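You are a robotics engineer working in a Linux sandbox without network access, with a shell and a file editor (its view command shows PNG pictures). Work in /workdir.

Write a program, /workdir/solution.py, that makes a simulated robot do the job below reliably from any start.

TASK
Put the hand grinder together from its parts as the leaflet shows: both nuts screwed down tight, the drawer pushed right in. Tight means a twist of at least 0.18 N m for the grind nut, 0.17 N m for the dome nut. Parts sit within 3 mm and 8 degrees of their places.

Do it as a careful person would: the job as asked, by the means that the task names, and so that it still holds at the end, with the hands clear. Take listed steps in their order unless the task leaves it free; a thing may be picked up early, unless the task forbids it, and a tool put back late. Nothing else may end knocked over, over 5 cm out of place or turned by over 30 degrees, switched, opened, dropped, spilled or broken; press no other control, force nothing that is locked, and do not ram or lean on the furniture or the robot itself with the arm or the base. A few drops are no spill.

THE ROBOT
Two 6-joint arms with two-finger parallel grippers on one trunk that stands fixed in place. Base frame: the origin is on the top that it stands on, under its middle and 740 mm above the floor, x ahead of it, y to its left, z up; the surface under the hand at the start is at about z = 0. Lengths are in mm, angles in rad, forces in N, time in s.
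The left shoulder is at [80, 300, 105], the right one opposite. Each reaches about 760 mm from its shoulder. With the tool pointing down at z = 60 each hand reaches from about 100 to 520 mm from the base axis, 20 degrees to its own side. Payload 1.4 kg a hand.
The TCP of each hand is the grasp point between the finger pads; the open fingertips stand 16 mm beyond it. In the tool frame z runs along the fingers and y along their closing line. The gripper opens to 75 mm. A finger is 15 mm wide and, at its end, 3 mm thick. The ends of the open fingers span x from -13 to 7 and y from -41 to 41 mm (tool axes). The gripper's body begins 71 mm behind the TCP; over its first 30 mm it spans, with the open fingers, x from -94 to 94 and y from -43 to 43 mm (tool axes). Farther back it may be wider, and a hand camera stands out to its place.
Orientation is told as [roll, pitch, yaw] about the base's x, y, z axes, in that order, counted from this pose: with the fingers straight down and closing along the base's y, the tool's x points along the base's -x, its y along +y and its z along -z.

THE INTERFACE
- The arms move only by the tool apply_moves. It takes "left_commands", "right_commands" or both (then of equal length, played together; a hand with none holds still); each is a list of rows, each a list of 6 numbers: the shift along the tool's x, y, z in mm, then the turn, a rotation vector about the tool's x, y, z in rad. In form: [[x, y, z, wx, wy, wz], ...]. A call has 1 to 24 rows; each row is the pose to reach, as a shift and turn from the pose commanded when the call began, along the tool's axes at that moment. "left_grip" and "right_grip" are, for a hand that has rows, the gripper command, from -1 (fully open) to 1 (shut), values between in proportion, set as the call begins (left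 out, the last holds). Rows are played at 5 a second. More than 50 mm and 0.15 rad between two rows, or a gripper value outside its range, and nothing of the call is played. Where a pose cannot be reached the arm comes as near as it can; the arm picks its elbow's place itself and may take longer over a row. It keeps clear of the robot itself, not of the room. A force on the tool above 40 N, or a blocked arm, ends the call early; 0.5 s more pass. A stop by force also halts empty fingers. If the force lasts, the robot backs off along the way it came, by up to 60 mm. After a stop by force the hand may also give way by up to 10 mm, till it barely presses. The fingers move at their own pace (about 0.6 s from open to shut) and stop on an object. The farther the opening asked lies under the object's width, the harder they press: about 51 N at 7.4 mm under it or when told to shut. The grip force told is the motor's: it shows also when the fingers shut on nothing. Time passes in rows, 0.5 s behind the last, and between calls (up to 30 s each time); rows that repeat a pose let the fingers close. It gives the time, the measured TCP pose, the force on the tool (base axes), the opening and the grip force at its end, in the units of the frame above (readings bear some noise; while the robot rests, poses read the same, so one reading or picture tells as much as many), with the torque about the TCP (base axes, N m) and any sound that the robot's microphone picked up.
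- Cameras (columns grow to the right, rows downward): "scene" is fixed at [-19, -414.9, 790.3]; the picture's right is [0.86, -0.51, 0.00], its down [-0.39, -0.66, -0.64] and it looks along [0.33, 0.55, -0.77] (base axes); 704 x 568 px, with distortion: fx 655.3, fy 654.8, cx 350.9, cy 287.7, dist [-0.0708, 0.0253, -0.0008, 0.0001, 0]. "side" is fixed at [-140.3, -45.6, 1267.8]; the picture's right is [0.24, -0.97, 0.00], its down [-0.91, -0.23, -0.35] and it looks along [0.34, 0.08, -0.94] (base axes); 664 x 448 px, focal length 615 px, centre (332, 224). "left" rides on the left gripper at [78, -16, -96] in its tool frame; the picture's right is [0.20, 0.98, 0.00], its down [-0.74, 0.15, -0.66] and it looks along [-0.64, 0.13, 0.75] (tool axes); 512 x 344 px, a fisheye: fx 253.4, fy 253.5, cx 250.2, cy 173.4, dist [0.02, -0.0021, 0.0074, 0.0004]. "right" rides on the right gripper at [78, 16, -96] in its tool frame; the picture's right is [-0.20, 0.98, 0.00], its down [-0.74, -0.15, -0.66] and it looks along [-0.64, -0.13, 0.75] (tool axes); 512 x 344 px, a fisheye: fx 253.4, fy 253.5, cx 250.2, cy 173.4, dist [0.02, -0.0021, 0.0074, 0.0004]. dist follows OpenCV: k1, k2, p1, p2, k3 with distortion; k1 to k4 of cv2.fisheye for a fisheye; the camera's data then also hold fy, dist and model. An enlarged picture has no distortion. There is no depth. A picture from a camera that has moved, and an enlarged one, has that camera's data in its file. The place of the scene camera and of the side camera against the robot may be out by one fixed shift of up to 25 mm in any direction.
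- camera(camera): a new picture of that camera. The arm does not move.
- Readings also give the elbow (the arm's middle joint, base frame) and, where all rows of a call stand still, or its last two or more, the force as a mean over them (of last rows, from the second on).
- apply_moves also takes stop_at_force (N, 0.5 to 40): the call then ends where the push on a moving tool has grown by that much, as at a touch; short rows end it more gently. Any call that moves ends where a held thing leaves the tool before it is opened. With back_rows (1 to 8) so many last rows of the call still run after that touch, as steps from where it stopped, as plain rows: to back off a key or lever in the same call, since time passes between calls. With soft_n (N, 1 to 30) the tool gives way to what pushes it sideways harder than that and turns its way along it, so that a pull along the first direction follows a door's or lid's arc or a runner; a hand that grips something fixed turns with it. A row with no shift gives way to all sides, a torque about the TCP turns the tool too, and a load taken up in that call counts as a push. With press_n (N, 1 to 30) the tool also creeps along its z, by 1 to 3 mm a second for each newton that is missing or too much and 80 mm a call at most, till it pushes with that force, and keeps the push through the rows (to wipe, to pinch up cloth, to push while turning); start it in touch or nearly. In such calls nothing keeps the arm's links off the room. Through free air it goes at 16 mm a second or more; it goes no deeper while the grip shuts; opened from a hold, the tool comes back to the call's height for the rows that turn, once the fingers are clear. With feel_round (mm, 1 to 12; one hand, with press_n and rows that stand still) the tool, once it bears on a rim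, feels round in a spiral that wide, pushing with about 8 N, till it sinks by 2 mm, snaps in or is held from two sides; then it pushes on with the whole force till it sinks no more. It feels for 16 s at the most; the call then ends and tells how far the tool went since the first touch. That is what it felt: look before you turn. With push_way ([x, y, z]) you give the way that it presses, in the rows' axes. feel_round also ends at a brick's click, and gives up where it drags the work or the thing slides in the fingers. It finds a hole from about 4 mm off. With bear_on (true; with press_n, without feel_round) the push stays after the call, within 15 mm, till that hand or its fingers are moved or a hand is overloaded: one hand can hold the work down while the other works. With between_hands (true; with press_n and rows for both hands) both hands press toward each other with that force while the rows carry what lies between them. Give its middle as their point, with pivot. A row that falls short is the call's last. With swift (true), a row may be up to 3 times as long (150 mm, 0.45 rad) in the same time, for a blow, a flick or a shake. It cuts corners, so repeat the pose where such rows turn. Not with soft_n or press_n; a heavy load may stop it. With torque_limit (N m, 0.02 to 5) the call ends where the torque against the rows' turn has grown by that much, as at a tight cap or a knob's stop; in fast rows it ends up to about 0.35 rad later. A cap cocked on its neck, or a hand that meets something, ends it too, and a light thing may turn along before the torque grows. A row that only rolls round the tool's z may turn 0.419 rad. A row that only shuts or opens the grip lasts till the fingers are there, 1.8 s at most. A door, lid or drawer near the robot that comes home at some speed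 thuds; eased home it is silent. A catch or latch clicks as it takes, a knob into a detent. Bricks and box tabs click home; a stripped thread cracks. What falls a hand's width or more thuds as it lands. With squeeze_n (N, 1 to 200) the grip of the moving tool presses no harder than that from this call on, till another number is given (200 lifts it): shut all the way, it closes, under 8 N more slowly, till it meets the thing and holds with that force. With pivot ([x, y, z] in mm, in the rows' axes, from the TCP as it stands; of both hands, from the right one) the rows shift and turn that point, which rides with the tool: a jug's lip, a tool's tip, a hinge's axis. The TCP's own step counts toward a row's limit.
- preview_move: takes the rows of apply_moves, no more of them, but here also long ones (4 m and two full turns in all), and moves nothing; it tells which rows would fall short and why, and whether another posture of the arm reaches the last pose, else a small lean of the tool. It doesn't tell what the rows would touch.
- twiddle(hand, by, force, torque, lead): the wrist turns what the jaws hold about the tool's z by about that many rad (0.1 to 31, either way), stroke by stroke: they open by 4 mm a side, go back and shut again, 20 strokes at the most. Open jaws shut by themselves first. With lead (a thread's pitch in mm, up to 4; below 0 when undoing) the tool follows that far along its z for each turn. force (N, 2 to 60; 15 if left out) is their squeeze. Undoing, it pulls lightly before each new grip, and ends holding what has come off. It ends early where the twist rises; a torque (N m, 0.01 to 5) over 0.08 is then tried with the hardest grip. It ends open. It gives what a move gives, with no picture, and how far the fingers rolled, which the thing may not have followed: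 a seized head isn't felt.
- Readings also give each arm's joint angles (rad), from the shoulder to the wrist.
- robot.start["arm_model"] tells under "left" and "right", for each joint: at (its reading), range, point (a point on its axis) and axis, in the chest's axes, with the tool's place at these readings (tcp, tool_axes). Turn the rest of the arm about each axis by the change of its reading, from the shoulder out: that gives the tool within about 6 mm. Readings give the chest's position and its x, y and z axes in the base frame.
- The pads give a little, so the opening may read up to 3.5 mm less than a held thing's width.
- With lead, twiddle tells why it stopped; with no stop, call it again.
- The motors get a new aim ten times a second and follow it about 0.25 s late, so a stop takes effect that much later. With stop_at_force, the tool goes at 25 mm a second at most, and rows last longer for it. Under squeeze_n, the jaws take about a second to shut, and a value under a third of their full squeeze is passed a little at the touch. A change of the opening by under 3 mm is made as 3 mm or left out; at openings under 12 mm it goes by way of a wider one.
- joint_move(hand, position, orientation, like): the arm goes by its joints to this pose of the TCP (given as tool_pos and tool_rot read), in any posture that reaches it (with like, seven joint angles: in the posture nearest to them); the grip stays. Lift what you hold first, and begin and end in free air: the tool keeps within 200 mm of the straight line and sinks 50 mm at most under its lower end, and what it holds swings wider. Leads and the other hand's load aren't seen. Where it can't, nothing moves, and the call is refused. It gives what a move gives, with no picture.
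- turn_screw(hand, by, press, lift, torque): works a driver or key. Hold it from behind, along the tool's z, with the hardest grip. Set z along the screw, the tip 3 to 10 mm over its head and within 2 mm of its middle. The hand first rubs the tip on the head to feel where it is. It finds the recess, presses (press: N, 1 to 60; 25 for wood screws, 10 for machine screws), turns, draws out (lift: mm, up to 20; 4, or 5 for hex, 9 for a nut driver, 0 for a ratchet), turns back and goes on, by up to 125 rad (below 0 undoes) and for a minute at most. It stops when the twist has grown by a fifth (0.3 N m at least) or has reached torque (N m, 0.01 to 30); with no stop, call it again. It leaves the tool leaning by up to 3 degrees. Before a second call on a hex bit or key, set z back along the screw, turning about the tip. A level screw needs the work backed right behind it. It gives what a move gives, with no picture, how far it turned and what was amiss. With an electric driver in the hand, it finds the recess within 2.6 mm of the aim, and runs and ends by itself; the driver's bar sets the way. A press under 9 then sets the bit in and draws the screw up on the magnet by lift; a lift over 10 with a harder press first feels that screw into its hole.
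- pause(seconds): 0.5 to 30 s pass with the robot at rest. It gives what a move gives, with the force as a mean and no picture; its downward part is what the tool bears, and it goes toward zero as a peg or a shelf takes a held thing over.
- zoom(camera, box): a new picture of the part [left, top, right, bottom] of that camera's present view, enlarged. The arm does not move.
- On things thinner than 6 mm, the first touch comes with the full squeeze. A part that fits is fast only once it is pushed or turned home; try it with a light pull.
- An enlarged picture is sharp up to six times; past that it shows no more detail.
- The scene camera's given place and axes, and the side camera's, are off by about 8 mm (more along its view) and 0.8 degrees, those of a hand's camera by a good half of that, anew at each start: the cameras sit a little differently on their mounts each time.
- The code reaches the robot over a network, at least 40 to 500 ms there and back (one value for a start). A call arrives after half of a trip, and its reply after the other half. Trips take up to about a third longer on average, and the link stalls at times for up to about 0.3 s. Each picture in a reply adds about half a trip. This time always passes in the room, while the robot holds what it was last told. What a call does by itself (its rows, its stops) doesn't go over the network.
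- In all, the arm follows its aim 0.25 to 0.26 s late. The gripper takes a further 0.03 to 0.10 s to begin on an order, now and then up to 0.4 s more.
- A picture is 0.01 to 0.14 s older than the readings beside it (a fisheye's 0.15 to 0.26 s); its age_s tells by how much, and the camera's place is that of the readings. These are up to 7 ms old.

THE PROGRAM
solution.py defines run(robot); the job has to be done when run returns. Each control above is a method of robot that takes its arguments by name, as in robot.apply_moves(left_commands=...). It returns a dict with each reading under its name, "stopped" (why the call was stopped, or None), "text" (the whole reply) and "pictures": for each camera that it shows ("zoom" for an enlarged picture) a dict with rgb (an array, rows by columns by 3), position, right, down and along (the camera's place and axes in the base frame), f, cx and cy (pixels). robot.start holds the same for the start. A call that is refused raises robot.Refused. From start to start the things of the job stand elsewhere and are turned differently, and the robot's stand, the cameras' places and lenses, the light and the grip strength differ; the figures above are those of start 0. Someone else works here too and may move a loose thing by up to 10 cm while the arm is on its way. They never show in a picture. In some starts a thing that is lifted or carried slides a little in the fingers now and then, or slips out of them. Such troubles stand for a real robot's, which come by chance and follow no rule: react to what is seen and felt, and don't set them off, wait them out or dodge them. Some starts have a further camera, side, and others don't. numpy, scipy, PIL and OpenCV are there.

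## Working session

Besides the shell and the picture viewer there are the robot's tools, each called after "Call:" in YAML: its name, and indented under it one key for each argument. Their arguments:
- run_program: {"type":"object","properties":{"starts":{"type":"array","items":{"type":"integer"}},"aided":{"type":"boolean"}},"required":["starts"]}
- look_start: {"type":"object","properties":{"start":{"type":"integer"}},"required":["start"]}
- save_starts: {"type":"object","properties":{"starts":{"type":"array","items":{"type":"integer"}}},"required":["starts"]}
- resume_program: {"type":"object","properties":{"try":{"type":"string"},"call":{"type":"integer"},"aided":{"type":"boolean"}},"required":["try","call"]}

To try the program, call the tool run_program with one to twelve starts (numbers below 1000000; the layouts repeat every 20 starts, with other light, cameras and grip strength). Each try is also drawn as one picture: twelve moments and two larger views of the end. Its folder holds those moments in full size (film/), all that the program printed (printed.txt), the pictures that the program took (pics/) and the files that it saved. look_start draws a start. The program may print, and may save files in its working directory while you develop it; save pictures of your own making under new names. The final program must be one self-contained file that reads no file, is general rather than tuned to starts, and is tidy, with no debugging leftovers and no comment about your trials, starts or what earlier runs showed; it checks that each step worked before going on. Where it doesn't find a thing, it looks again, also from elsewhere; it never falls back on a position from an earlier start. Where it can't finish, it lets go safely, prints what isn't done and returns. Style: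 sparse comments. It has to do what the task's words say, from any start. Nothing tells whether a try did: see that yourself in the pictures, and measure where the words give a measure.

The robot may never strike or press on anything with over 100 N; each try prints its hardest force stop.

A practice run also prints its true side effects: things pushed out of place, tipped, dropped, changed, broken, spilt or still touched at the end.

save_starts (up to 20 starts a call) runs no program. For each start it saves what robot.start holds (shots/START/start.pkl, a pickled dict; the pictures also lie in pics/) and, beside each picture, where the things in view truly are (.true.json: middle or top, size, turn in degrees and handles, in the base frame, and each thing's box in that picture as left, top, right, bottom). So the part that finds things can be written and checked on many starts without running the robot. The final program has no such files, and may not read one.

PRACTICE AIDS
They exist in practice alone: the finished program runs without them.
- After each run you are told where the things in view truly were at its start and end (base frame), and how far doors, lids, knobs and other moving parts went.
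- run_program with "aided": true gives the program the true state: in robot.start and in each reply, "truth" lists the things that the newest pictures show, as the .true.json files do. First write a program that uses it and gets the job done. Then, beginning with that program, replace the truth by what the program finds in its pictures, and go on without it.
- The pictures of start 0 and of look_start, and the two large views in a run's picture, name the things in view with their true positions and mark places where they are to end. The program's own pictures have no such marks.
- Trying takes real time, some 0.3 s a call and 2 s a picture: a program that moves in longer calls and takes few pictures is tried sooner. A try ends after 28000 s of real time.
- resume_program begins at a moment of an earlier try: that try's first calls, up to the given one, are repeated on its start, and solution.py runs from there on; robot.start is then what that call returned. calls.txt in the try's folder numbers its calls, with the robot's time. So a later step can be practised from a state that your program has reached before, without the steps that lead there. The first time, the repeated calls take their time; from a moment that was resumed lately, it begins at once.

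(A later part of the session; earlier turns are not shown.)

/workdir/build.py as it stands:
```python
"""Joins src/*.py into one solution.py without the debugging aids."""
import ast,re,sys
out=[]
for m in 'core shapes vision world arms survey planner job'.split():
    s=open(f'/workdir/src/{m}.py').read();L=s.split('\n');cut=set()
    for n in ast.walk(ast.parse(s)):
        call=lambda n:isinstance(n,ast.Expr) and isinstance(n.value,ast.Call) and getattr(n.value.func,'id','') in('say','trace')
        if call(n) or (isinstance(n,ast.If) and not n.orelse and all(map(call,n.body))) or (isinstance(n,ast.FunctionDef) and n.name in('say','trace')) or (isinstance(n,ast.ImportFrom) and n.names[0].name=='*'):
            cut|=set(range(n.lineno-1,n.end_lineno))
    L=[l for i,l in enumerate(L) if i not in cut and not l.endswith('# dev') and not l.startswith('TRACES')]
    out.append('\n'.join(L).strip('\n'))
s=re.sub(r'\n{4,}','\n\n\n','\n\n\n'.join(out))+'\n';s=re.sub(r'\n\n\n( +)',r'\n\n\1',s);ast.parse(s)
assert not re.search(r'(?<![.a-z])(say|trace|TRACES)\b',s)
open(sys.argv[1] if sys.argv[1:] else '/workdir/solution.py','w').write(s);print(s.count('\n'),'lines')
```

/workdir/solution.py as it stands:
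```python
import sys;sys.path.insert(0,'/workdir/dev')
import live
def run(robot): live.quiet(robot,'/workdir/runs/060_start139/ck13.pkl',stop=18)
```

```bash
cd /workdir; ls; ls runs | tail -5; python3 build.py; python3 dev/lint.py | tail -5; wc -l solution.py src/*.py; cat dev/e2.py
```

```text
build.py
data
dev
pics
runs
shots
solution.py
src
start0
060_start146
060_start147
061_start139
062_start139
063_start139
2031 lines
unused globals set()
unused attrs set()
unknown attrs {'WANDER'}
longest [140, 142, 142, 144, 148] double blanks in class 0
  2031 solution.py
   204 src/arms.py
   138 src/core.py
   560 src/job.py
   241 src/planner.py
   183 src/shapes.py
   304 src/survey.py
   163 src/vision.py
   296 src/world.py
  4120 total
import live,job,numpy as np
from job import *
def probe(J,name):
    world=J.world;width=FITS[name].width;R=world.robot
    def point(): return J.place(name,NUT_GRIPS[name][1])[:3,3]
    arm,tilt,yaws=J.reach_arc(name,point,(.55,.7),width,J.planner.surroundings(name))
    def truth():
        t={o['name']:o for o in R.camera(camera=J.other(arm).hand)['truth']}
        return [t[n]['yaw'] for n in('dome nut','hand grinder crank','grind nut','copper hopper','hand grinder body') if n in t]
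    def tq():
        r=world.reply;F=np.array(r[arm.hand+'_ft_force']);T=np.array(r[arm.hand+'_wrist_torque']);return round(float((T+np.cross(arm.pose[:3,3]-point(),F)/1000)[2]),2)
    arc=lambda y:world.joints_for(arm.hand,pinch(point(),y,tilt))
    at=yaws[len(yaws)//2]
    for lim in(.26,.26,.32,.38,None,None,-1):
        arm.follow(arc(np.linspace(at,yaws[0]-.8*(lim==-1),12)),wait=3,hold=1,swing=.14,opening=width+14)
        J.look_at_nut(arm,name);arm.settle(pinch(point(),yaws[0]-.8*(lim==-1),tilt),(2,2,1.5))
        arm.grip(0,4,squeeze_n=50);b=arm.pose;t0=truth()
        if lim and lim>0: free=arm.follow(arc(yaws[:9]),swing=.035,torque_limit=lim)
        else:
            c=[]
            for y in (np.linspace(yaws[0],yaws[8],24)[::-1 if lim else 1]):
                arm.follow(arc(np.array([y])),hold=1);c.append('%s/%s'%(tq(),arm.width))
            print('CURVE',*c);free=None
        turned=-step_between(b,arm.pose)[5];at=yaws[0]-turned
        print('PROBE',lim,free,round(turned,2),t0,truth(),world.reply['text'].count('crack'),flush=True)
    arm.grip(40);arm.move(HOVER);raise KeyboardInterrupt
def run(robot,ck,name):
    job.Job.steps=lambda J:[('probe',lambda:0)]*0+[('p',J.probe,name)]*30
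    job.Job.probe=probe
    live.quiet(robot,ck)
```

```bash
cd /workdir; cp solution.py /tmp/built_063.py; ls runs/063_start139 | head -30; grep '####' runs/063_start139/log.txt | tail; tail -3 runs/063_start139/calls.txt | cut -c1-200; cat > solution.py <<'E'
import sys;sys.path.insert(0,'/workdir/dev');import e2
def run(robot): e2.run(robot,'/workdir/runs/063_start139/ck17.pkl','dome nut')
E
cat src/job.py
```

```text
calls.txt
ck13.pkl
ck14.pkl
ck15.pkl
ck16.pkl
ck17.pkl
ck18.pkl
film
film.png
log.txt
moves.pkl
pics
printed.txt
solution.py
tr
#### step 13 check_crank () call 464 cpu 0
#### step 14 slacken ('dome nut',) call 470 cpu 2
#### step 15 line_up_crank () call 481 cpu 3
#### step 16 screw ('dome nut',) call 501 cpu 8
#### step 17 fit ('drawer',) call 531 cpu 12
#### step 18 push_drawer () call 602 cpu 51
600 1274.0 s zoom
601 1274.3 s zoom
602 1274.5 s zoom
from planner import *

# ---------------------------------------------------------------- the job

PITCH = 1.25
DRIVEN = ("grind nut", "dome nut", "drawer")
LEADS = {"hopper": 2 * DEG, "crank": 2 * DEG}  # a nut drags the part under it round a little
NUT_GRIPS = {"grind nut": (7, 7), "dome nut": (8.5, 9.7)}  # the pads' height on the nut, and their least height over its seat
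DROOP = {"crank": 7, "drawer": 2}
PECKS = np.array([(0, 0), (0, 0), (1, 0), (-1, 0), (2, 0), (-2, 0), (0, 0), (0, 1), (0, -1), (1, 1), (-1, -1), (1, -1), (-1, 1)])


class Job:
    def __init__(self, robot):
        self.world = World(robot)
        self.arms = [Arm(self.world, hand) for hand in SIDES]
        self.survey, self.planner = Survey(self.world, self.arms), Planner(self.world, self.arms)
        self.crank_clamped_at = np.inf
        self.snags = Trouble, robot.Refused, ValueError, LookupError, ArithmeticError

    def other(self, arm):
        return self.arms[arm is self.arms[0]]

    def cameras(self, arm):
        return [self.other(arm).hand, arm.hand, *sorted(self.world.lenses.keys() - SIDES.keys())]

    def find(self, *names):
        """Search for what is not known. A part that has fallen may also have landed on its way in."""
        world, lost = self.world, [name for name in names if name not in self.world.anchors]
        if not self.survey.search("body"):
            raise Trouble("the body was not found")
        for name in lost:
            if name not in world.anchors and world.holders.get(name):
                self.survey.park(0)
                world.put(name, self.place(name, FITS[name].mouth), spreads(1, 1), "body")
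                if self.look_at_seat(self.arms[0], name, 0) < .54:
                    world.forget(name)
            if not self.survey.search(name):
                raise Trouble(f"the {name} was not found")
            out, aside, _, turn = self.misfit(name)
            if 0 < out < FITS[name].mouth and aside < 16 and abs(turn) < .3:
                world.put(name, world.pose(name), spreads(1.5, 3), "body")

    def way(self, name):
        return self.world.pose("body")[:3, :3] @ FITS[name].way

    def place(self, name, out=0, turn=0):
        """A part's pose so far out from its seat."""
        return self.world.pose("body") @ shift(FITS[name].seat + FITS[name].way * out) @ spin(Z, turn)

    def misfit(self, name):
        """How far a part is out along its way, how far beside that way, and its tilt and turn against the body."""
        T, way = inv(self.place(name)) @ self.world.pose(name), FITS[name].way
        turn = 0 if name in TINTS else wrap(heading(T[:3, 0]), np.pi * (1 if name == "hopper" else 2))
        return T[:3, 3] @ way, norm(np.cross(T[:3, 3], way)), slant(T[:3, 2]), turn

    def check_body(self, arm):
        """Make sure where the body is. False if it had to be searched for."""
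        world = self.world
        world.loosen("body", spreads(1.5, 1) * LEVEL)
        for camera in self.cameras(arm):
            if world.look(camera, "body", least=.48) > .48:
                say("body", camera, world.scores())
                return True
        say("body lost", world.scores())
        self.survey.find_body_again()
        return False

    def check_held(self, arm, name):
        if arm.load != name or arm.width < 5:
            self.world.forget(name)
            raise Trouble(f"the {name} is not in the hand")

    def look_in_hand(self, arm, name):
        """Measure how the part sits in the fingers, however far it has slid. False if that does not show."""
        world, shape = self.world, self.world.shapes[name]
        self.check_held(arm, name)
        world.let_swivel(name, DROOP.get(name, 0))
        for camera, least in (arm.hand, FOUND), (self.other(arm).hand, .55):
            picture = world.picture(camera, world.middle(name), shape.radius + 12) or world.picture(camera)
            for spread in spreads(.7, 3), spreads(2, 5), spreads(4, 12):
                world.loosen(name, spread)
                score = world.measure(camera, picture, name, least=least)
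                say("in hand", camera, world.scores(), apply(inv(arm.pose), world.middle(name)), slant(world.pose(name)[:3, 2]) / DEG)
                if score > least:
                    return True
        return False

    def take(self, name):
        world = self.world
        arm, grip, width = self.planner.choose_grip(name)
        planned = world.pose(name) @ grip
        self.planner.failures.append((arm.hand, planned))
        self.other(arm).park()
        arm.travel(shift(HOVER) @ planned, min(width + SPARE, 75))
        if world.holders[name] != "body":
            if not self.survey.inspect(name, arm.hand):
                self.planner.failures.pop()
                raise Trouble(f"the {name} is not where it was")
            change = step_between(planned, world.pose(name) @ grip)
            if norm(change[:3]) > 12 or norm(change[3:]) > 8 * DEG:
                self.planner.failures.pop()
                return None
            if not arm.glide(shift(14 * Z) @ world.pose(name) @ grip, hold=1):
                raise Trouble(f"the hand met something above the {name}")
            world.loosen(name, spreads(.5, 1))
            if world.look(arm.hand, name, least=.35) < .3:
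                say("low look", world.scores())
                raise Trouble(f"the {name} does not show between the fingers")
            say("low look", world.scores(), step_between(planned, world.pose(name) @ grip))
        goal = world.pose(name) @ grip
        if not arm.glide(shift(2 * Z) @ goal, pace=8, hold=1):
            raise Trouble(f"the hand met something at the {name}")
        arm.settle(goal, (1.5, 1.5, .8))
        say("at grip", step_between(goal, arm.pose))
        arm.grip(0, 6, squeeze_n=25)
        say("width", arm.width)
        if not width - 5 < arm.width < width + 2:
            world.loosen(name, spreads(4, 6))
            raise Trouble(f"the {name} was not gripped")
        # the pads centre the part and turn it flat against them
        T = world.pose(name) @ grip
        closing, pad = arm.pose[:3, 1], apply(T, PADS)
        T = nudge(T, pad, np.r_[closing * (closing @ (arm.pose[:3, 3] - pad)), np.cross(T[:3, 1], closing)])
        away = self.way(name) * (FITS[name].clear - self.misfit(name)[0]) + 2 * Z if world.holders[name] else HOVER
        world.put(name, T @ inv(grip), spreads(.8, 2), arm.hand)
        arm.move(away, hold=1)
        self.check_held(arm, name)
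        self.planner.failures.pop()
        return arm

    def let_go(self, arm, name, holder, away):
        T = self.world.pose(name)
        arm.grip(min(arm.width + 14, 75), 4)
        self.world.put(name, T, spreads(3, 5), holder)
        arm.move(away, pace=20)

    def put_down(self, arm, name):
        world, rest = self.world, self.planner.choose_rest(arm)
        arm.travel(shift(HOVER) @ rest @ inv(world.pose(name)) @ arm.pose)
        self.look_in_hand(arm, name)
        goal = shift(Z * (world.drop(name, rest) - world.drop(name, world.pose(name)))) @ arm.pose
        arm.glide(shift(3 * Z) @ goal, pace=10, hold=1)
        arm.settle(goal, (4, 4, 1))
        self.let_go(arm, name, None, HOVER)
        self.survey.inspect(name, arm.hand)

    def sight(self, arm, name):
        """Measure a held part against the shaft's top or the drawer's opening, till their offset is sure."""
        world, shape = self.world, self.world.shapes[name]
        for k, camera in enumerate(self.cameras(arm)):
            own = camera == arm.hand
            target, reach = ((0, -52, 32), 60) if name == "drawer" else (Z * (SHAFT_TOP - 12), 22) if own else (Z * (SHAFT_TOP - 35), 60)
            focus, middle = apply(world.pose("body"), target), world.middle(name)
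            picture = world.picture(camera, (focus + middle) / 2, norm(focus - middle) / 2 + max(shape.radius, reach * .8) + 6)
            world.measure(camera, picture, "body", focus, reach)
            if not own:
                world.measure_fingers(camera, picture, arm.hand)
            if world.measure(camera, picture, name) < FOUND and own and not self.look_in_hand(arm, name):
                raise Trouble(f"the {name} does not show in the hand")
            say("sight", camera, world.scores(), apply(inv(self.place(name)), world.pose(name)[:3, 3]), world.uncertainty(name, "body"))
            if k and world.uncertainty(name, "body") < .7:
                break

    def mount(self, arm, name, turn):
        world, fit = self.world, FITS[name]
        turn += LEADS.get(name, 0)

        def tool(out, aside=(0, 0)):
            across = unit(np.cross(self.way(name), arm.pose[:3, 1]))
            offset = np.c_[across, np.cross(self.way(name), across)] @ aside + 1.5 * Z * (name == "drawer")
            return shift(offset) @ self.place(name, out, turn) @ inv(world.pose(name)) @ arm.pose

        def take_aim(spread, droop):
            world.loosen(name, spread)
            world.let_swivel(name, DROOP.get(name, 0) * droop)
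            self.sight(arm, name)
            if norm(step_between(arm.pose, tool(0))[3:]) > 20 * DEG:
                raise Trouble(f"the {name} has turned in the fingers")

        if not self.check_body(arm):
            return
        self.planner.failures.append((arm.hand, tool(fit.release)))
        arm.travel(tool(fit.clear))
        self.check_held(arm, name)
        if not self.check_body(arm):
            return
        take_aim(spreads(.7, 2), 1)
        arm.glide(tool(fit.clear), pace=8)
        for k, aside in enumerate(PECKS * (.8 if name == "dome nut" else 2.1)):
            arm.glide(tool(fit.mouth + 5, aside), pace=12, hold=1)
            arm.settle(tool(fit.mouth + 5, aside))
            if k in (0, 1, 6):
                world.loosen("body", spreads(.7, .3) * LEVEL * (k > 0))
                take_aim(*((spreads(1, 2.5), 1) if k else (spreads(.3, .5), .33)))
                arm.settle(tool(fit.mouth + 4, aside))
            depth = max(fit.mouth - 9, fit.release)
            arm.move(self.way(name) * (depth - 2 - self.misfit(name)[0]), pace=3, hold=1)
            if self.misfit(name)[0] > (fit.mouth + depth) / 2 - .7:
                arm.move(-4 * self.way(name), pace=2, hold=1)  # the joints' friction alone may have held it back
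            self.check_held(arm, name)
            say("peck", aside, depth, np.array(self.misfit(name)))
            if self.misfit(name)[0] < (fit.mouth + depth) / 2:
                break
        else:
            arm.glide(tool(fit.clear))
            raise Trouble(f"the {name} does not go on")
        self.planner.failures.pop()
        if depth > fit.release:
            arm.glide(tool(fit.release, aside), pace=7, hold=1)
        if self.misfit(name)[0] > fit.release + 1:
            arm.move(-3 * self.way(name), pace=2, hold=1)
        say("lowered", np.array(self.misfit(name)))
        self.check_held(arm, name)
        if self.misfit(name)[0] > fit.release + 14 or self.misfit(name)[1] > 7:
            world.loosen((arm.hand, "base"), spreads(5, .3))
            arm.move(self.way(name) * (fit.clear - self.misfit(name)[0]))
            raise Trouble(f"the {name} went astray")
        self.let_go(arm, name, "body", HOVER + 30 * self.way(name) if name == "drawer" else Z * (fit.clear - fit.release))
        if self.look_at_seat(arm, name, fit.release * (name in DRIVEN)) < FOUND and not name.endswith("burr"):
            world.forget(name)

    def look_at_seat(self, arm, name, lowest=None):
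        """Measure a part on its way in, between where it was last known and where it may have sunk to. Gives how well it shows."""
        world, (last, _, _, turn) = self.world, self.misfit(name)
        outs = [last] if lowest is None else np.linspace(lowest, last, int(abs(last - lowest) / 6 + 1.7))
        focus, pictures = apply(self.place(name, np.mean(outs), turn), world.shapes[name].middle), []
        round_shaft = np.r_[np.cross(Z, focus - world.pose("body")[:3, 3]), Z] * .1 * (name in LEADS)
        for camera in self.cameras(arm):
            picture = world.picture(camera, focus, 75)
            if world.measure(camera, picture, "body", focus, 70) > FOUND:
                pictures.append((camera, picture))

        def scores(out, order, least):
            world.put(name, self.place(name, out, turn), spreads(1.5 + 2 * np.abs(self.way(name)), 4), "body")
            world.loosen_along(name, round_shaft)
            return [world.measure(*pictures[i], name, least=least) for i in order]

        trials = np.array([scores(out, range(len(pictures)), np.inf) for out in outs])
        best = norm(trials).argmax()
        shown = [score for score in scores(outs[best], np.argsort(-trials[best]), FOUND) if score][:2]
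        say("seat", name, [camera[:2] for camera, _ in pictures], world.scores(), np.array(self.misfit(name)) / [1, 1, DEG, DEG], world.uncertainty(name, "body"))
        return np.mean(shown) if shown and self.misfit(name)[0] > -4 else 0

    def is_on(self, name):
        if self.world.holders[name] != "body":
            return False
        out, aside, tilt, turn = self.misfit(name)
        if name in DRIVEN:
            return out < FITS[name].release + (15 if name == "drawer" else 2.5) and aside < 5
        return out < 2.5 and aside < 3 and tilt < (10 if name == "crank" else 6) * DEG and abs(turn - LEADS.get(name, 0)) < 5 * DEG

    def recover(self):
        """Get the hands up and clear; a part that is still held stays held."""
        for arm in self.arms:
            if arm.load and arm.width < 5:
                self.world.forget(arm.load)
            with contextlib.suppress(*self.snags):
                if not arm.load and self.world.reply[arm.hand + "_grip_force"] > 3:
                    arm.grip(min(arm.width + 14, 75))
                arm.rise()

    def retry(self, step, *details, tries=10):
        """Repeat a step till it reports that it is done."""
        for _ in range(tries):
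            try:
                if step(*details):
                    return
            except self.snags as trouble:
                print("Trying again:", trouble)
                isinstance(trouble, Trouble) or __import__("traceback").print_exc(file=__import__("sys").stdout)  # dev
                self.recover()
        raise Trouble("it did not work in several tries")

    def fetch(self, name):
        """The arm that has the part, taking it if need be; None if the grip has to be chosen anew."""
        try:
            arm = next((arm for arm in self.arms if arm.load == name), None) or self.take(name)
        finally:
            for each in self.arms:
                each.daring = 0
        if arm and not self.look_in_hand(arm, name):
            return self.put_down(arm, name)
        return arm

    def make_room(self):
        """Move away what the crank would put out of reach."""
        self.find(*AFTER_CRANK)
        for name in AFTER_CRANK:
            if self.world.holders[name] or not self.planner.stays_within_reach(name):
                arm = self.fetch(name)
                if not arm:
                    return False
                self.put_down(arm, name)
        return True

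    def fit(self, name):
        world = self.world
        self.find(name)
        if self.is_on(name):
            return True
        if name in ("ring burr", "lock ring") and world.pose(name)[2, 2] < 0 and not world.holders[name]:
            world.put(name, turned_over(world.shapes[name], world.pose(name)), spreads(3, 5))
        arm = self.fetch(name)
        if arm:
            turn = self.planner.choose_approach(arm)
            if turn is None:
                self.put_down(arm, name)
            else:
                self.mount(arm, name, turn)
        return name in world.anchors and self.is_on(name)

    def reach_arc(self, name, point, tilts, width, solids):
        """Bring an open hand round a thing on the shaft, ready for the longest turn."""
        arm, tilt, yaws = self.planner.widest_arc(point(), tilts, (width, width + 14), solids)
        if arm is None:
            raise Trouble(f"there is no room to turn the {name}")
        say("arc", arm.hand, tilt, yaws[[0, -1]])
        self.other(arm).park()
        middle = yaws[len(yaws) // 2]
        above = Z * (self.world.pose("body")[2, 3] + SHAFT_TOP + 40 - point()[2])
        arm.travel(pinch(point() + above, middle, max(tilt, .6)), width + 24)
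        if not self.check_body(arm):
            raise Trouble("the body is not where it was")
        self.world.look(arm.hand, "body")
        arm.glide(pinch(point() + above, middle, max(tilt, .6)))
        arm.glide(pinch(point() + 4 * Z, middle, tilt), hold=1)
        return arm, tilt, yaws

    def look_at_nut(self, arm, name):
        """Measure a nut, with the parts under it, from the hand that stands round it."""
        world = self.world
        world.loosen(name, spreads([.1, .1, 1], .3))
        world.loosen((arm.hand, "wander"), world.WANDER)
        picture = world.picture(arm.hand, world.middle(name), 55)
        world.measure(arm.hand, picture, "body", world.middle(name), 45)
        for part in ("hopper", "lock ring", name):
            if world.holders.get(part) == "body":
                world.measure(arm.hand, picture, part)

    def screw(self, name, short=0):
        """Run a nut down stroke by stroke, and tighten it unless it is to stop short of its seat."""
        world, width = self.world, FITS[name].width
        if not self.fit(name):
            return False
        out, (height, lowest) = self.misfit(name)[0], NUT_GRIPS[name]

        def point():
            return self.place(name, max(out + height, lowest))[:3, 3]

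        def arc(yaws):
            return world.joints_for(arm.hand, shift(lead) @ pinch(point(), yaws, tilt))

        arm, tilt, yaws = self.reach_arc(name, point, (.55, .7), width, self.planner.surroundings(name))
        at, lead, firm, held, tight, misses = len(yaws) // 2, np.zeros(3), out < .5, False, 0, 0
        for stroke in range(45):
            arm.follow(arc(yaws[at::-1]), wait=3, hold=1, swing=.14, opening=width + 14)
            if stroke % 5 == 0 or not held:
                was = apply(inv(arm.pose), world.middle(name))  # dev
                self.look_at_nut(arm, name)
                say("height", world.scores(), out, self.misfit(name)[0], apply(inv(arm.pose), world.middle(name)) - was)
                out, wander = self.misfit(name)[0], world.value((arm.hand, "wander"))
            world.state[world.slots[arm.hand, "wander"]] = wander  # the same posture has the same error
            goal = pinch(point(), yaws[0], tilt)
            arm.settle(goal, (2.5, 2.5, 1.5))
            lead = np.clip(arm.aim()[:3, 3] - goal[:3, 3], -3, 3)
            arm.grip(0, 4, squeeze_n=50 if firm else 25)
            before, free = arm.pose, True
            miss, gripped = step_between(goal, arm.pose)[:3], arm.width  # dev
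            if width - 6 < arm.width < width + 1.5:
                free = arm.follow(arc(yaws[:9]), swing=.035, torque_limit=.26) if firm else arm.follow(arc(yaws), swing=.13, torque_limit=.15)
            held, turned = width - 6 < arm.width < width + 1.5, -step_between(before, arm.pose)[5]
            at = int(np.clip(round(turned / .1), 0, len(yaws) - 1))
            say("stroke", stroke, firm, free, out, "turned", turned, "w", gripped, arm.width, miss)
            sunk = min(turned / (2 * np.pi) * PITCH, max(out, 0))
            world.anchors[name] = shift(-Z * sunk) @ world.anchors[name]
            out, misses = out - sunk, misses + (not held)
            if held:
                tight, firm = (tight + 1) * (firm and not free), not free or (out < .3 and not firm)
            if tight == 2 or misses == 2 or (short and out < short):
                break
        arm.follow(arc(np.linspace(yaws[at], yaws[len(yaws) // 2], 12)), wait=3, opening=width + 14)
        arm.move(Z * (SHAFT_TOP + 40 - FITS[name].seat[2] - height))
        if self.look_at_seat(arm, name) < FOUND and not held:
            world.forget(name)
            return False
        return self.misfit(name)[0] < 2 and (tight == 2 or short > 0)

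    def crank_turn(self):
        self.survey.park(0)
        if self.look_at_seat(self.arms[0], "crank") < FOUND and not self.check_body(self.arms[0]):
            raise Trouble("the body is not where it was")
        return self.misfit("crank")[3]

    def line_up_crank(self):
        """The loose crank creeps round as the nut is run down; take it back by its knob."""
        world, turn = self.world, self.crank_turn()
        if abs(turn - LEADS["crank"]) < 2.5 * DEG:
            return True
        cost, arm, grip = self.planner.choose_crank_grip()
        if cost == np.inf:
            return abs(turn) < 8 * DEG
        arm.travel(shift(HOVER) @ world.pose("crank") @ grip, 42)
        if self.check_body(arm):
            world.look(arm.hand, "crank")
            goal = world.pose("crank") @ grip
            arm.glide(goal, hold=1)
            arm.settle(goal, (1.5, 1.5, 1.5))
            arm.grip(0, 6, squeeze_n=15)
            say("crank knob", arm.hand, cost, arm.width, step_between(goal, arm.pose))
            if arm.width > 15:
                back = twist(np.r_[0 * Z, Z * (LEADS["crank"] - self.misfit("crank")[3])], world.pose("body")[:3, 3])
                arm.glide(back @ arm.aim(), pace=3, hold=1)
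                arm.settle(back @ goal, (1, 1, 2), 3)
                world.put("crank", back @ world.pose("crank"), spreads(1, 2), "body")
            arm.grip(42)
            arm.move(HOVER)
        return False

    def slacken(self, name):
        """Undo a nut by part of a turn."""
        world, width = self.world, FITS[name].width

        def point():
            return self.place(name, NUT_GRIPS[name][1])[:3, 3]

        arm, tilt, yaws = self.reach_arc(name, point, (.55, .7), width, self.planner.surroundings(name))
        self.look_at_nut(arm, name)
        arc = pinch(point(), yaws[len(yaws) // 2::-1], tilt)
        arm.settle(arc[0], (2, 2, 1.5))
        arm.grip(0, 4, squeeze_n=200)
        arm.follow(world.joints_for(arm.hand, arc), swing=.07)
        held = arm.width > width - 6
        arm.follow(world.joints_for(arm.hand, arc[::-1]), wait=3, opening=width + 14)
        arm.move(HOVER)
        return held

    def check_crank(self):
        """If the crank has been pushed round, it may have taken the dome nut with it."""
        turn = self.crank_turn()
        if abs(turn) < 6.5 * DEG and turn < self.crank_clamped_at + 2.5 * DEG:
            self.crank_clamped_at = turn
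            return True
        self.crank_clamped_at = -np.inf
        self.retry(self.slacken, "dome nut")
        self.retry(self.line_up_crank)
        self.retry(self.screw, "dome nut")
        self.crank_clamped_at = np.inf
        return False

    def push_drawer(self):
        """Take the drawer by its knob, so that it does not droop and jam, and slide it home."""
        world = self.world
        if not self.fit("drawer"):
            return False
        cost, arm, tool = self.planner.choose_drawer_grip(world.pose("body"), self.planner.surroundings("drawer"))
        if cost == np.inf:
            raise Trouble("the drawer's knob is out of reach")

        def at_knob():
            return shift(apply(world.pose("drawer"), KNOB) - apply(self.place("drawer"), KNOB)) @ self.place("drawer") @ tool

        def left_to_go():
            return -apply(inv(self.place("drawer")) @ arm.pose @ inv(tool), KNOB)[1] + KNOB[1]

        self.other(arm).park()
        arm.travel(shift(HOVER) @ at_knob(), 38)
        if not self.check_body(arm):
            return False
        world.look(arm.hand, "drawer")
        arm.glide(at_knob(), hold=1)
        arm.settle(at_knob(), (1.5, 1.5, 1.5))
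        arm.grip(0, 6, squeeze_n=20)
        say("knob", arm.hand, cost, arm.width, left_to_go())
        inward, out = world.pose("body")[:3, 1], self.misfit("drawer")[0]
        if 12 < arm.width < 20:
            for mark in np.linspace(out, 2, int(out / 16) + 2):
                arm.move(inward * max(left_to_go() - mark, 0), pace=4, hold=1)
                arm.settle(shift(Z) @ self.place("drawer", mark) @ tool, (3, 3, 1.2), 3)
                say("slid", mark, left_to_go(), step_between(self.place("drawer", mark) @ tool, arm.pose), world.reply[arm.hand + "_ft_force"])
                if left_to_go() > mark + 8:
                    break
            else:
                arm.follow(arm.bearing(self.place("drawer") @ tool[None], 6 * inward), pace=4, hold=2)
                say("pushed", step_between(self.place("drawer") @ tool, arm.pose), world.reply[arm.hand + "_ft_force"])
            world.put("drawer", self.place("drawer", max(left_to_go(), 0)), spreads(2, 3), "body")
            arm.follow(arm.bearing(arm.pose[None], 1.5 * inward), pace=6)
        arm.grip(44)
        arm.move(HOVER / 2 - 35 * inward)
        arm.move(HOVER / 2, opening=75)
        return self.look_at_seat(arm, "drawer") > FOUND and self.misfit("drawer")[0] < 1.7

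    def turn_body(self):
        """Take the weight off the body's feet by its shaft, and turn it till its opening can be reached."""
        world = self.world
        self.find()
        angle = self.planner.choose_turn()
        if angle == 0:
            return True

        def point():
            return apply(world.pose("body"), Z * (SHAFT_TOP - 52))

        arm, tilt, yaws = self.reach_arc("body", point, (.33,), 20, self.planner.surroundings())
        sweep = min(abs(angle), np.ptp(yaws)) * np.sign(angle)
        arc = pinch(point(), yaws[len(yaws) // 2] + np.linspace(-sweep, sweep, 21) / 2, tilt)
        arm.follow(world.joints_for(arm.hand, arc[10::-1]), hold=1)
        arm.settle(arc[0], (1.5, 1.5, 3))
        arm.grip(0, 6, squeeze_n=200)
        say("shaft", arm.width, sweep, step_between(arc[0], arm.pose))
        if arm.width > 5:
            for force in (10, 14, 16, 18):
                arm.follow(arm.bearing(arc[:1], force * Z), pace=6, hold=1)
                say("lifted", force, arm.width, step_between(arc[0], arm.pose), world.reply[arm.hand + "_ft_force"])
                if arm.pose[2, 3] > arc[0, 2, 3] + 10:
                    break
            arm.follow(arm.bearing(arc, force * Z), swing=.07, hold=1)
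            say("swung", arm.width, step_between(arc[-1], arm.pose), world.reply[arm.hand + "_ft_force"], world.reply[arm.hand + "_wrist_torque"])
            arm.follow(arm.bearing(arc[-1:], 0 * Z), pace=4, hold=1)
        arm.grip(75)
        arm.glide(pinch(point() + 92 * Z, yaws[len(yaws) // 2], .6))
        expected = world.pose("body") @ spin(Z, sweep)  # dev
        self.survey.find_body_again()
        say("turned", angle, step_between(expected, world.pose("body")), world.pose("body")[:3, 3])
        return False

    def steps(self):
        yield "the body turned to where it can be worked on", self.turn_body
        for name in FITS:
            if name == "drawer":
                yield "the crank checked", self.check_crank
            if name == "crank":
                yield "room made for the crank", self.make_room
            yield f"the {name} fitted", self.fit, name
            if name == "dome nut":
                yield "the dome nut run down", self.screw, name, 1.1
                yield "the crank lined up", self.line_up_crank
            if name.endswith("nut"):
                yield f"the {name} tightened", self.screw, name
        yield "the drawer pushed in", self.push_drawer
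        yield "the crank checked again", self.check_crank

    def run(self):
        steps = list(self.steps())
        try:
            self.retry(self.survey.begin, tries=3)
            while steps:
                self.retry(*steps[0][1:])
                print("Done:", steps.pop(0)[0], flush=True)
        except self.snags as trouble:
            print(f"Stopped, as {trouble}. Not done:", "; ".join(step[0] for step in steps))
        for arm in self.arms:
            with contextlib.suppress(*self.snags):
                if arm.load:
                    self.put_down(arm, arm.load)
        self.survey.park(0)


def run(robot):
    Job(robot).run()
```

Call:
resume_program:
  try: "063_start139"
  call: 531
  aided: true

```text
start 139: the program ran to its end; ended at 1309 s after 119 calls; force stops 0; side effects: none; picture: runs/064_start139/film.png
truly, at the start (base frame, mm): hand grinder body middle [362.0, 4.0, 93.0], turned -175.0 degrees; cone burr middle [200.0, 132.0, 16.0], turned -105.0 degrees; ring burr middle [242.0, 225.0, 20.0], turned 98.0 degrees; copper hopper middle [372.0, 156.0, 36.0], turned -98.0 degrees; lock ring middle [238.0, 1.0, 15.0], turned -178.0 degrees; hand grinder crank middle [298.0, -147.0, 28.0], turned -94.0 degrees; hand grinder drawer middle [403.0, -163.0, 31.0], turned -94.0 degrees; grind nut middle [207.0, -87.0, 15.0], turned -85.0 degrees; dome nut middle [254.0, -186.0, 20.0], turned 120.0 degrees; green staff t-shirt middle [428.0, 449.0, 40.0], its own corners (two of the hem, then the upper outer ends) [[489.0, 339.0, 2.0], [309.0, 469.0, 2.0], [315.0, 451.0, 19.0], [481.0, 449.0, 1.0]], the middle of its top edge [357.0, 507.0, 11.0], 14% lying open; grinder parts board middle [345.0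, 7.0, 5.0], turned -94.0 degrees; siphon leaflet middle [391.0, 237.0, -187.0], turned -92.0 degrees; grinder leaflet middle [617.0, -8.0, 133.0], turned -90.0 degrees; wheel leaflet middle [601.0, 229.0, -187.0], turned -92.0 degrees; gas charger middle [199.0, 159.0, -278.0], turned -92.0 degrees; siphon bottle middle [124.0, 286.0, -240.0], turned -92.0 degrees
truly, at the end (base frame, mm): hand grinder body middle [365.0, 4.0, 93.0], turned -177.0 degrees; cone burr middle [365.0, 7.0, 85.0], turned 129.0 degrees; ring burr middle [365.0, 7.0, 84.0], turned 75.0 degrees; copper hopper middle [365.0, 7.0, 108.0], turned 178.0 degrees; lock ring middle [366.0, 8.0, 149.0], turned -158.0 degrees; hand grinder crank middle [323.0, 8.0, 172.0], turned 179.0 degrees; hand grinder drawer middle [403.0, -164.0, 31.0], turned -94.0 degrees; grind nut middle [365.0, 7.0, 139.0], turned -105.0 degrees; dome nut middle [365.0, 7.0, 176.0], turned 147.0 degrees; grinder parts board middle [346.0, 6.0, 5.0], turned -94.0 degrees; grinder leaflet middle [617.0, -8.0, 133.0], turned -90.0 degrees
PROBE -1 None -0.77 [143.0, 177.0, -105.0, 178.0, -177.0] [147.0, 179.
```

```bash
cd /workdir; grep -h -E 'PROBE|CURVE' runs/064_start139/log.txt runs/064_start139/printed.txt | cut -c1-420 | sort -u | head -20; grep -E 'stroke' runs/063_start139/log.txt | cut -c1-160
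```

```text
CURVE -0.01/22.6 0.25/22.6 0.31/22.6 0.25/22.8 0.27/23.0 0.21/23.0 0.31/23.0 0.19/23.0 0.22/22.8 0.17/22.6 0.16/22.6 0.01/22.4 -0.02/22.2 0.01/21.9 -0.02/21.7 0.11/21.5 0.1/21.5 0.17/21.5 0.28/21.5 0.36/21.5 0.43/21.7 0.46/21.9 0.44/22.0 0.22/22.2
CURVE 0.01/23.0 0.14/23.0 0.17/23.0 0.21/23.0 0.13/22.8 0.13/22.6 0.09/22.6 -0.06/22.4 0.07/22.2 0.03/22.0 0.02/21.9 0.01/21.5 0.12/21.5 0.13/21.5 0.26/21.5 0.34/21.5 0.36/21.5 0.39/21.7 0.4/21.7 0.43/21.9 0.42/21.9 0.41/22.0 0.35/22.2 0.38/22.4
CURVE 0.12/22.4 0.03/22.4 0.01/22.2 0.03/22.0 0.08/21.9 0.02/21.7 -0.1/21.5 -0.15/21.5 -0.19/21.5 -0.38/21.5 -0.48/21.7 -0.35/21.9 -0.37/22.0 -0.32/22.2 -0.57/22.4 -0.29/22.4 -0.3/22.6 -0.24/22.6 -0.2/22.8 -0.18/23.0 -0.15/23.0 -0.16/23.0 -0.13/22.8 -0.09/22.8
PROBE -1 None -0.77 [143.0, 177.0, -105.0, 178.0, -177.0] [147.0, 179.
PROBE -1 None -0.77 [143.0, 177.0, -105.0, 178.0, -177.0] [147.0, 179.0, -105.0, 178.0, -177.0] 0
PROBE 0.26 False 0.39 [156.0, -179.0, -105.0, 178.0, -177.0] [155.0, -179.0, -105.0, 178.0, -177.0] 0
PROBE 0.26 False 0.41 [155.0, -179.0, -105.0, 178.0, -177.0] [155.0, -179.0, -105.0, 178.0, -177.0] 0
PROBE 0.32 False 0.42 [155.0, -179.0, -105.0, 178.0, -177.0] [154.0, -179.0, -105.0, 178.0, -177.0] 0
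PROBE 0.38 False 0.45 [154.0, -179.0, -105.0, 178.0, -177.0] [152.0, -180.0, -105.0, 178.0, -177.0] 0
PROBE None None 0.74 [152.0, -180.0, -105.0, 178.0, -177.0] [146.0, 178.0, -105.0, 178.0, -177.0] 0
PROBE None None 0.76 [145.0, 178.0, -105.0, 178.0, -177.0] [144.0, 177.0, -105.0, 178.0, -177.0] 0
stroke 0 True True 0.26 turned 0.79 w 21.5 21.3 [0.54 0.13 1.59]
stroke 1 False False 0.1 turned 0.3 w 21.7 21.7 [-0.24 -0.48 -1.56]
stroke 2 True False 0.04 turned 0.37 w 22.8 21.5 [ 0.27 -0.1  -0.22]
stroke 3 True False 0.0 turned 0.37 w 23.0 21.5 [ 0.03 -0.29 -1.59]
```

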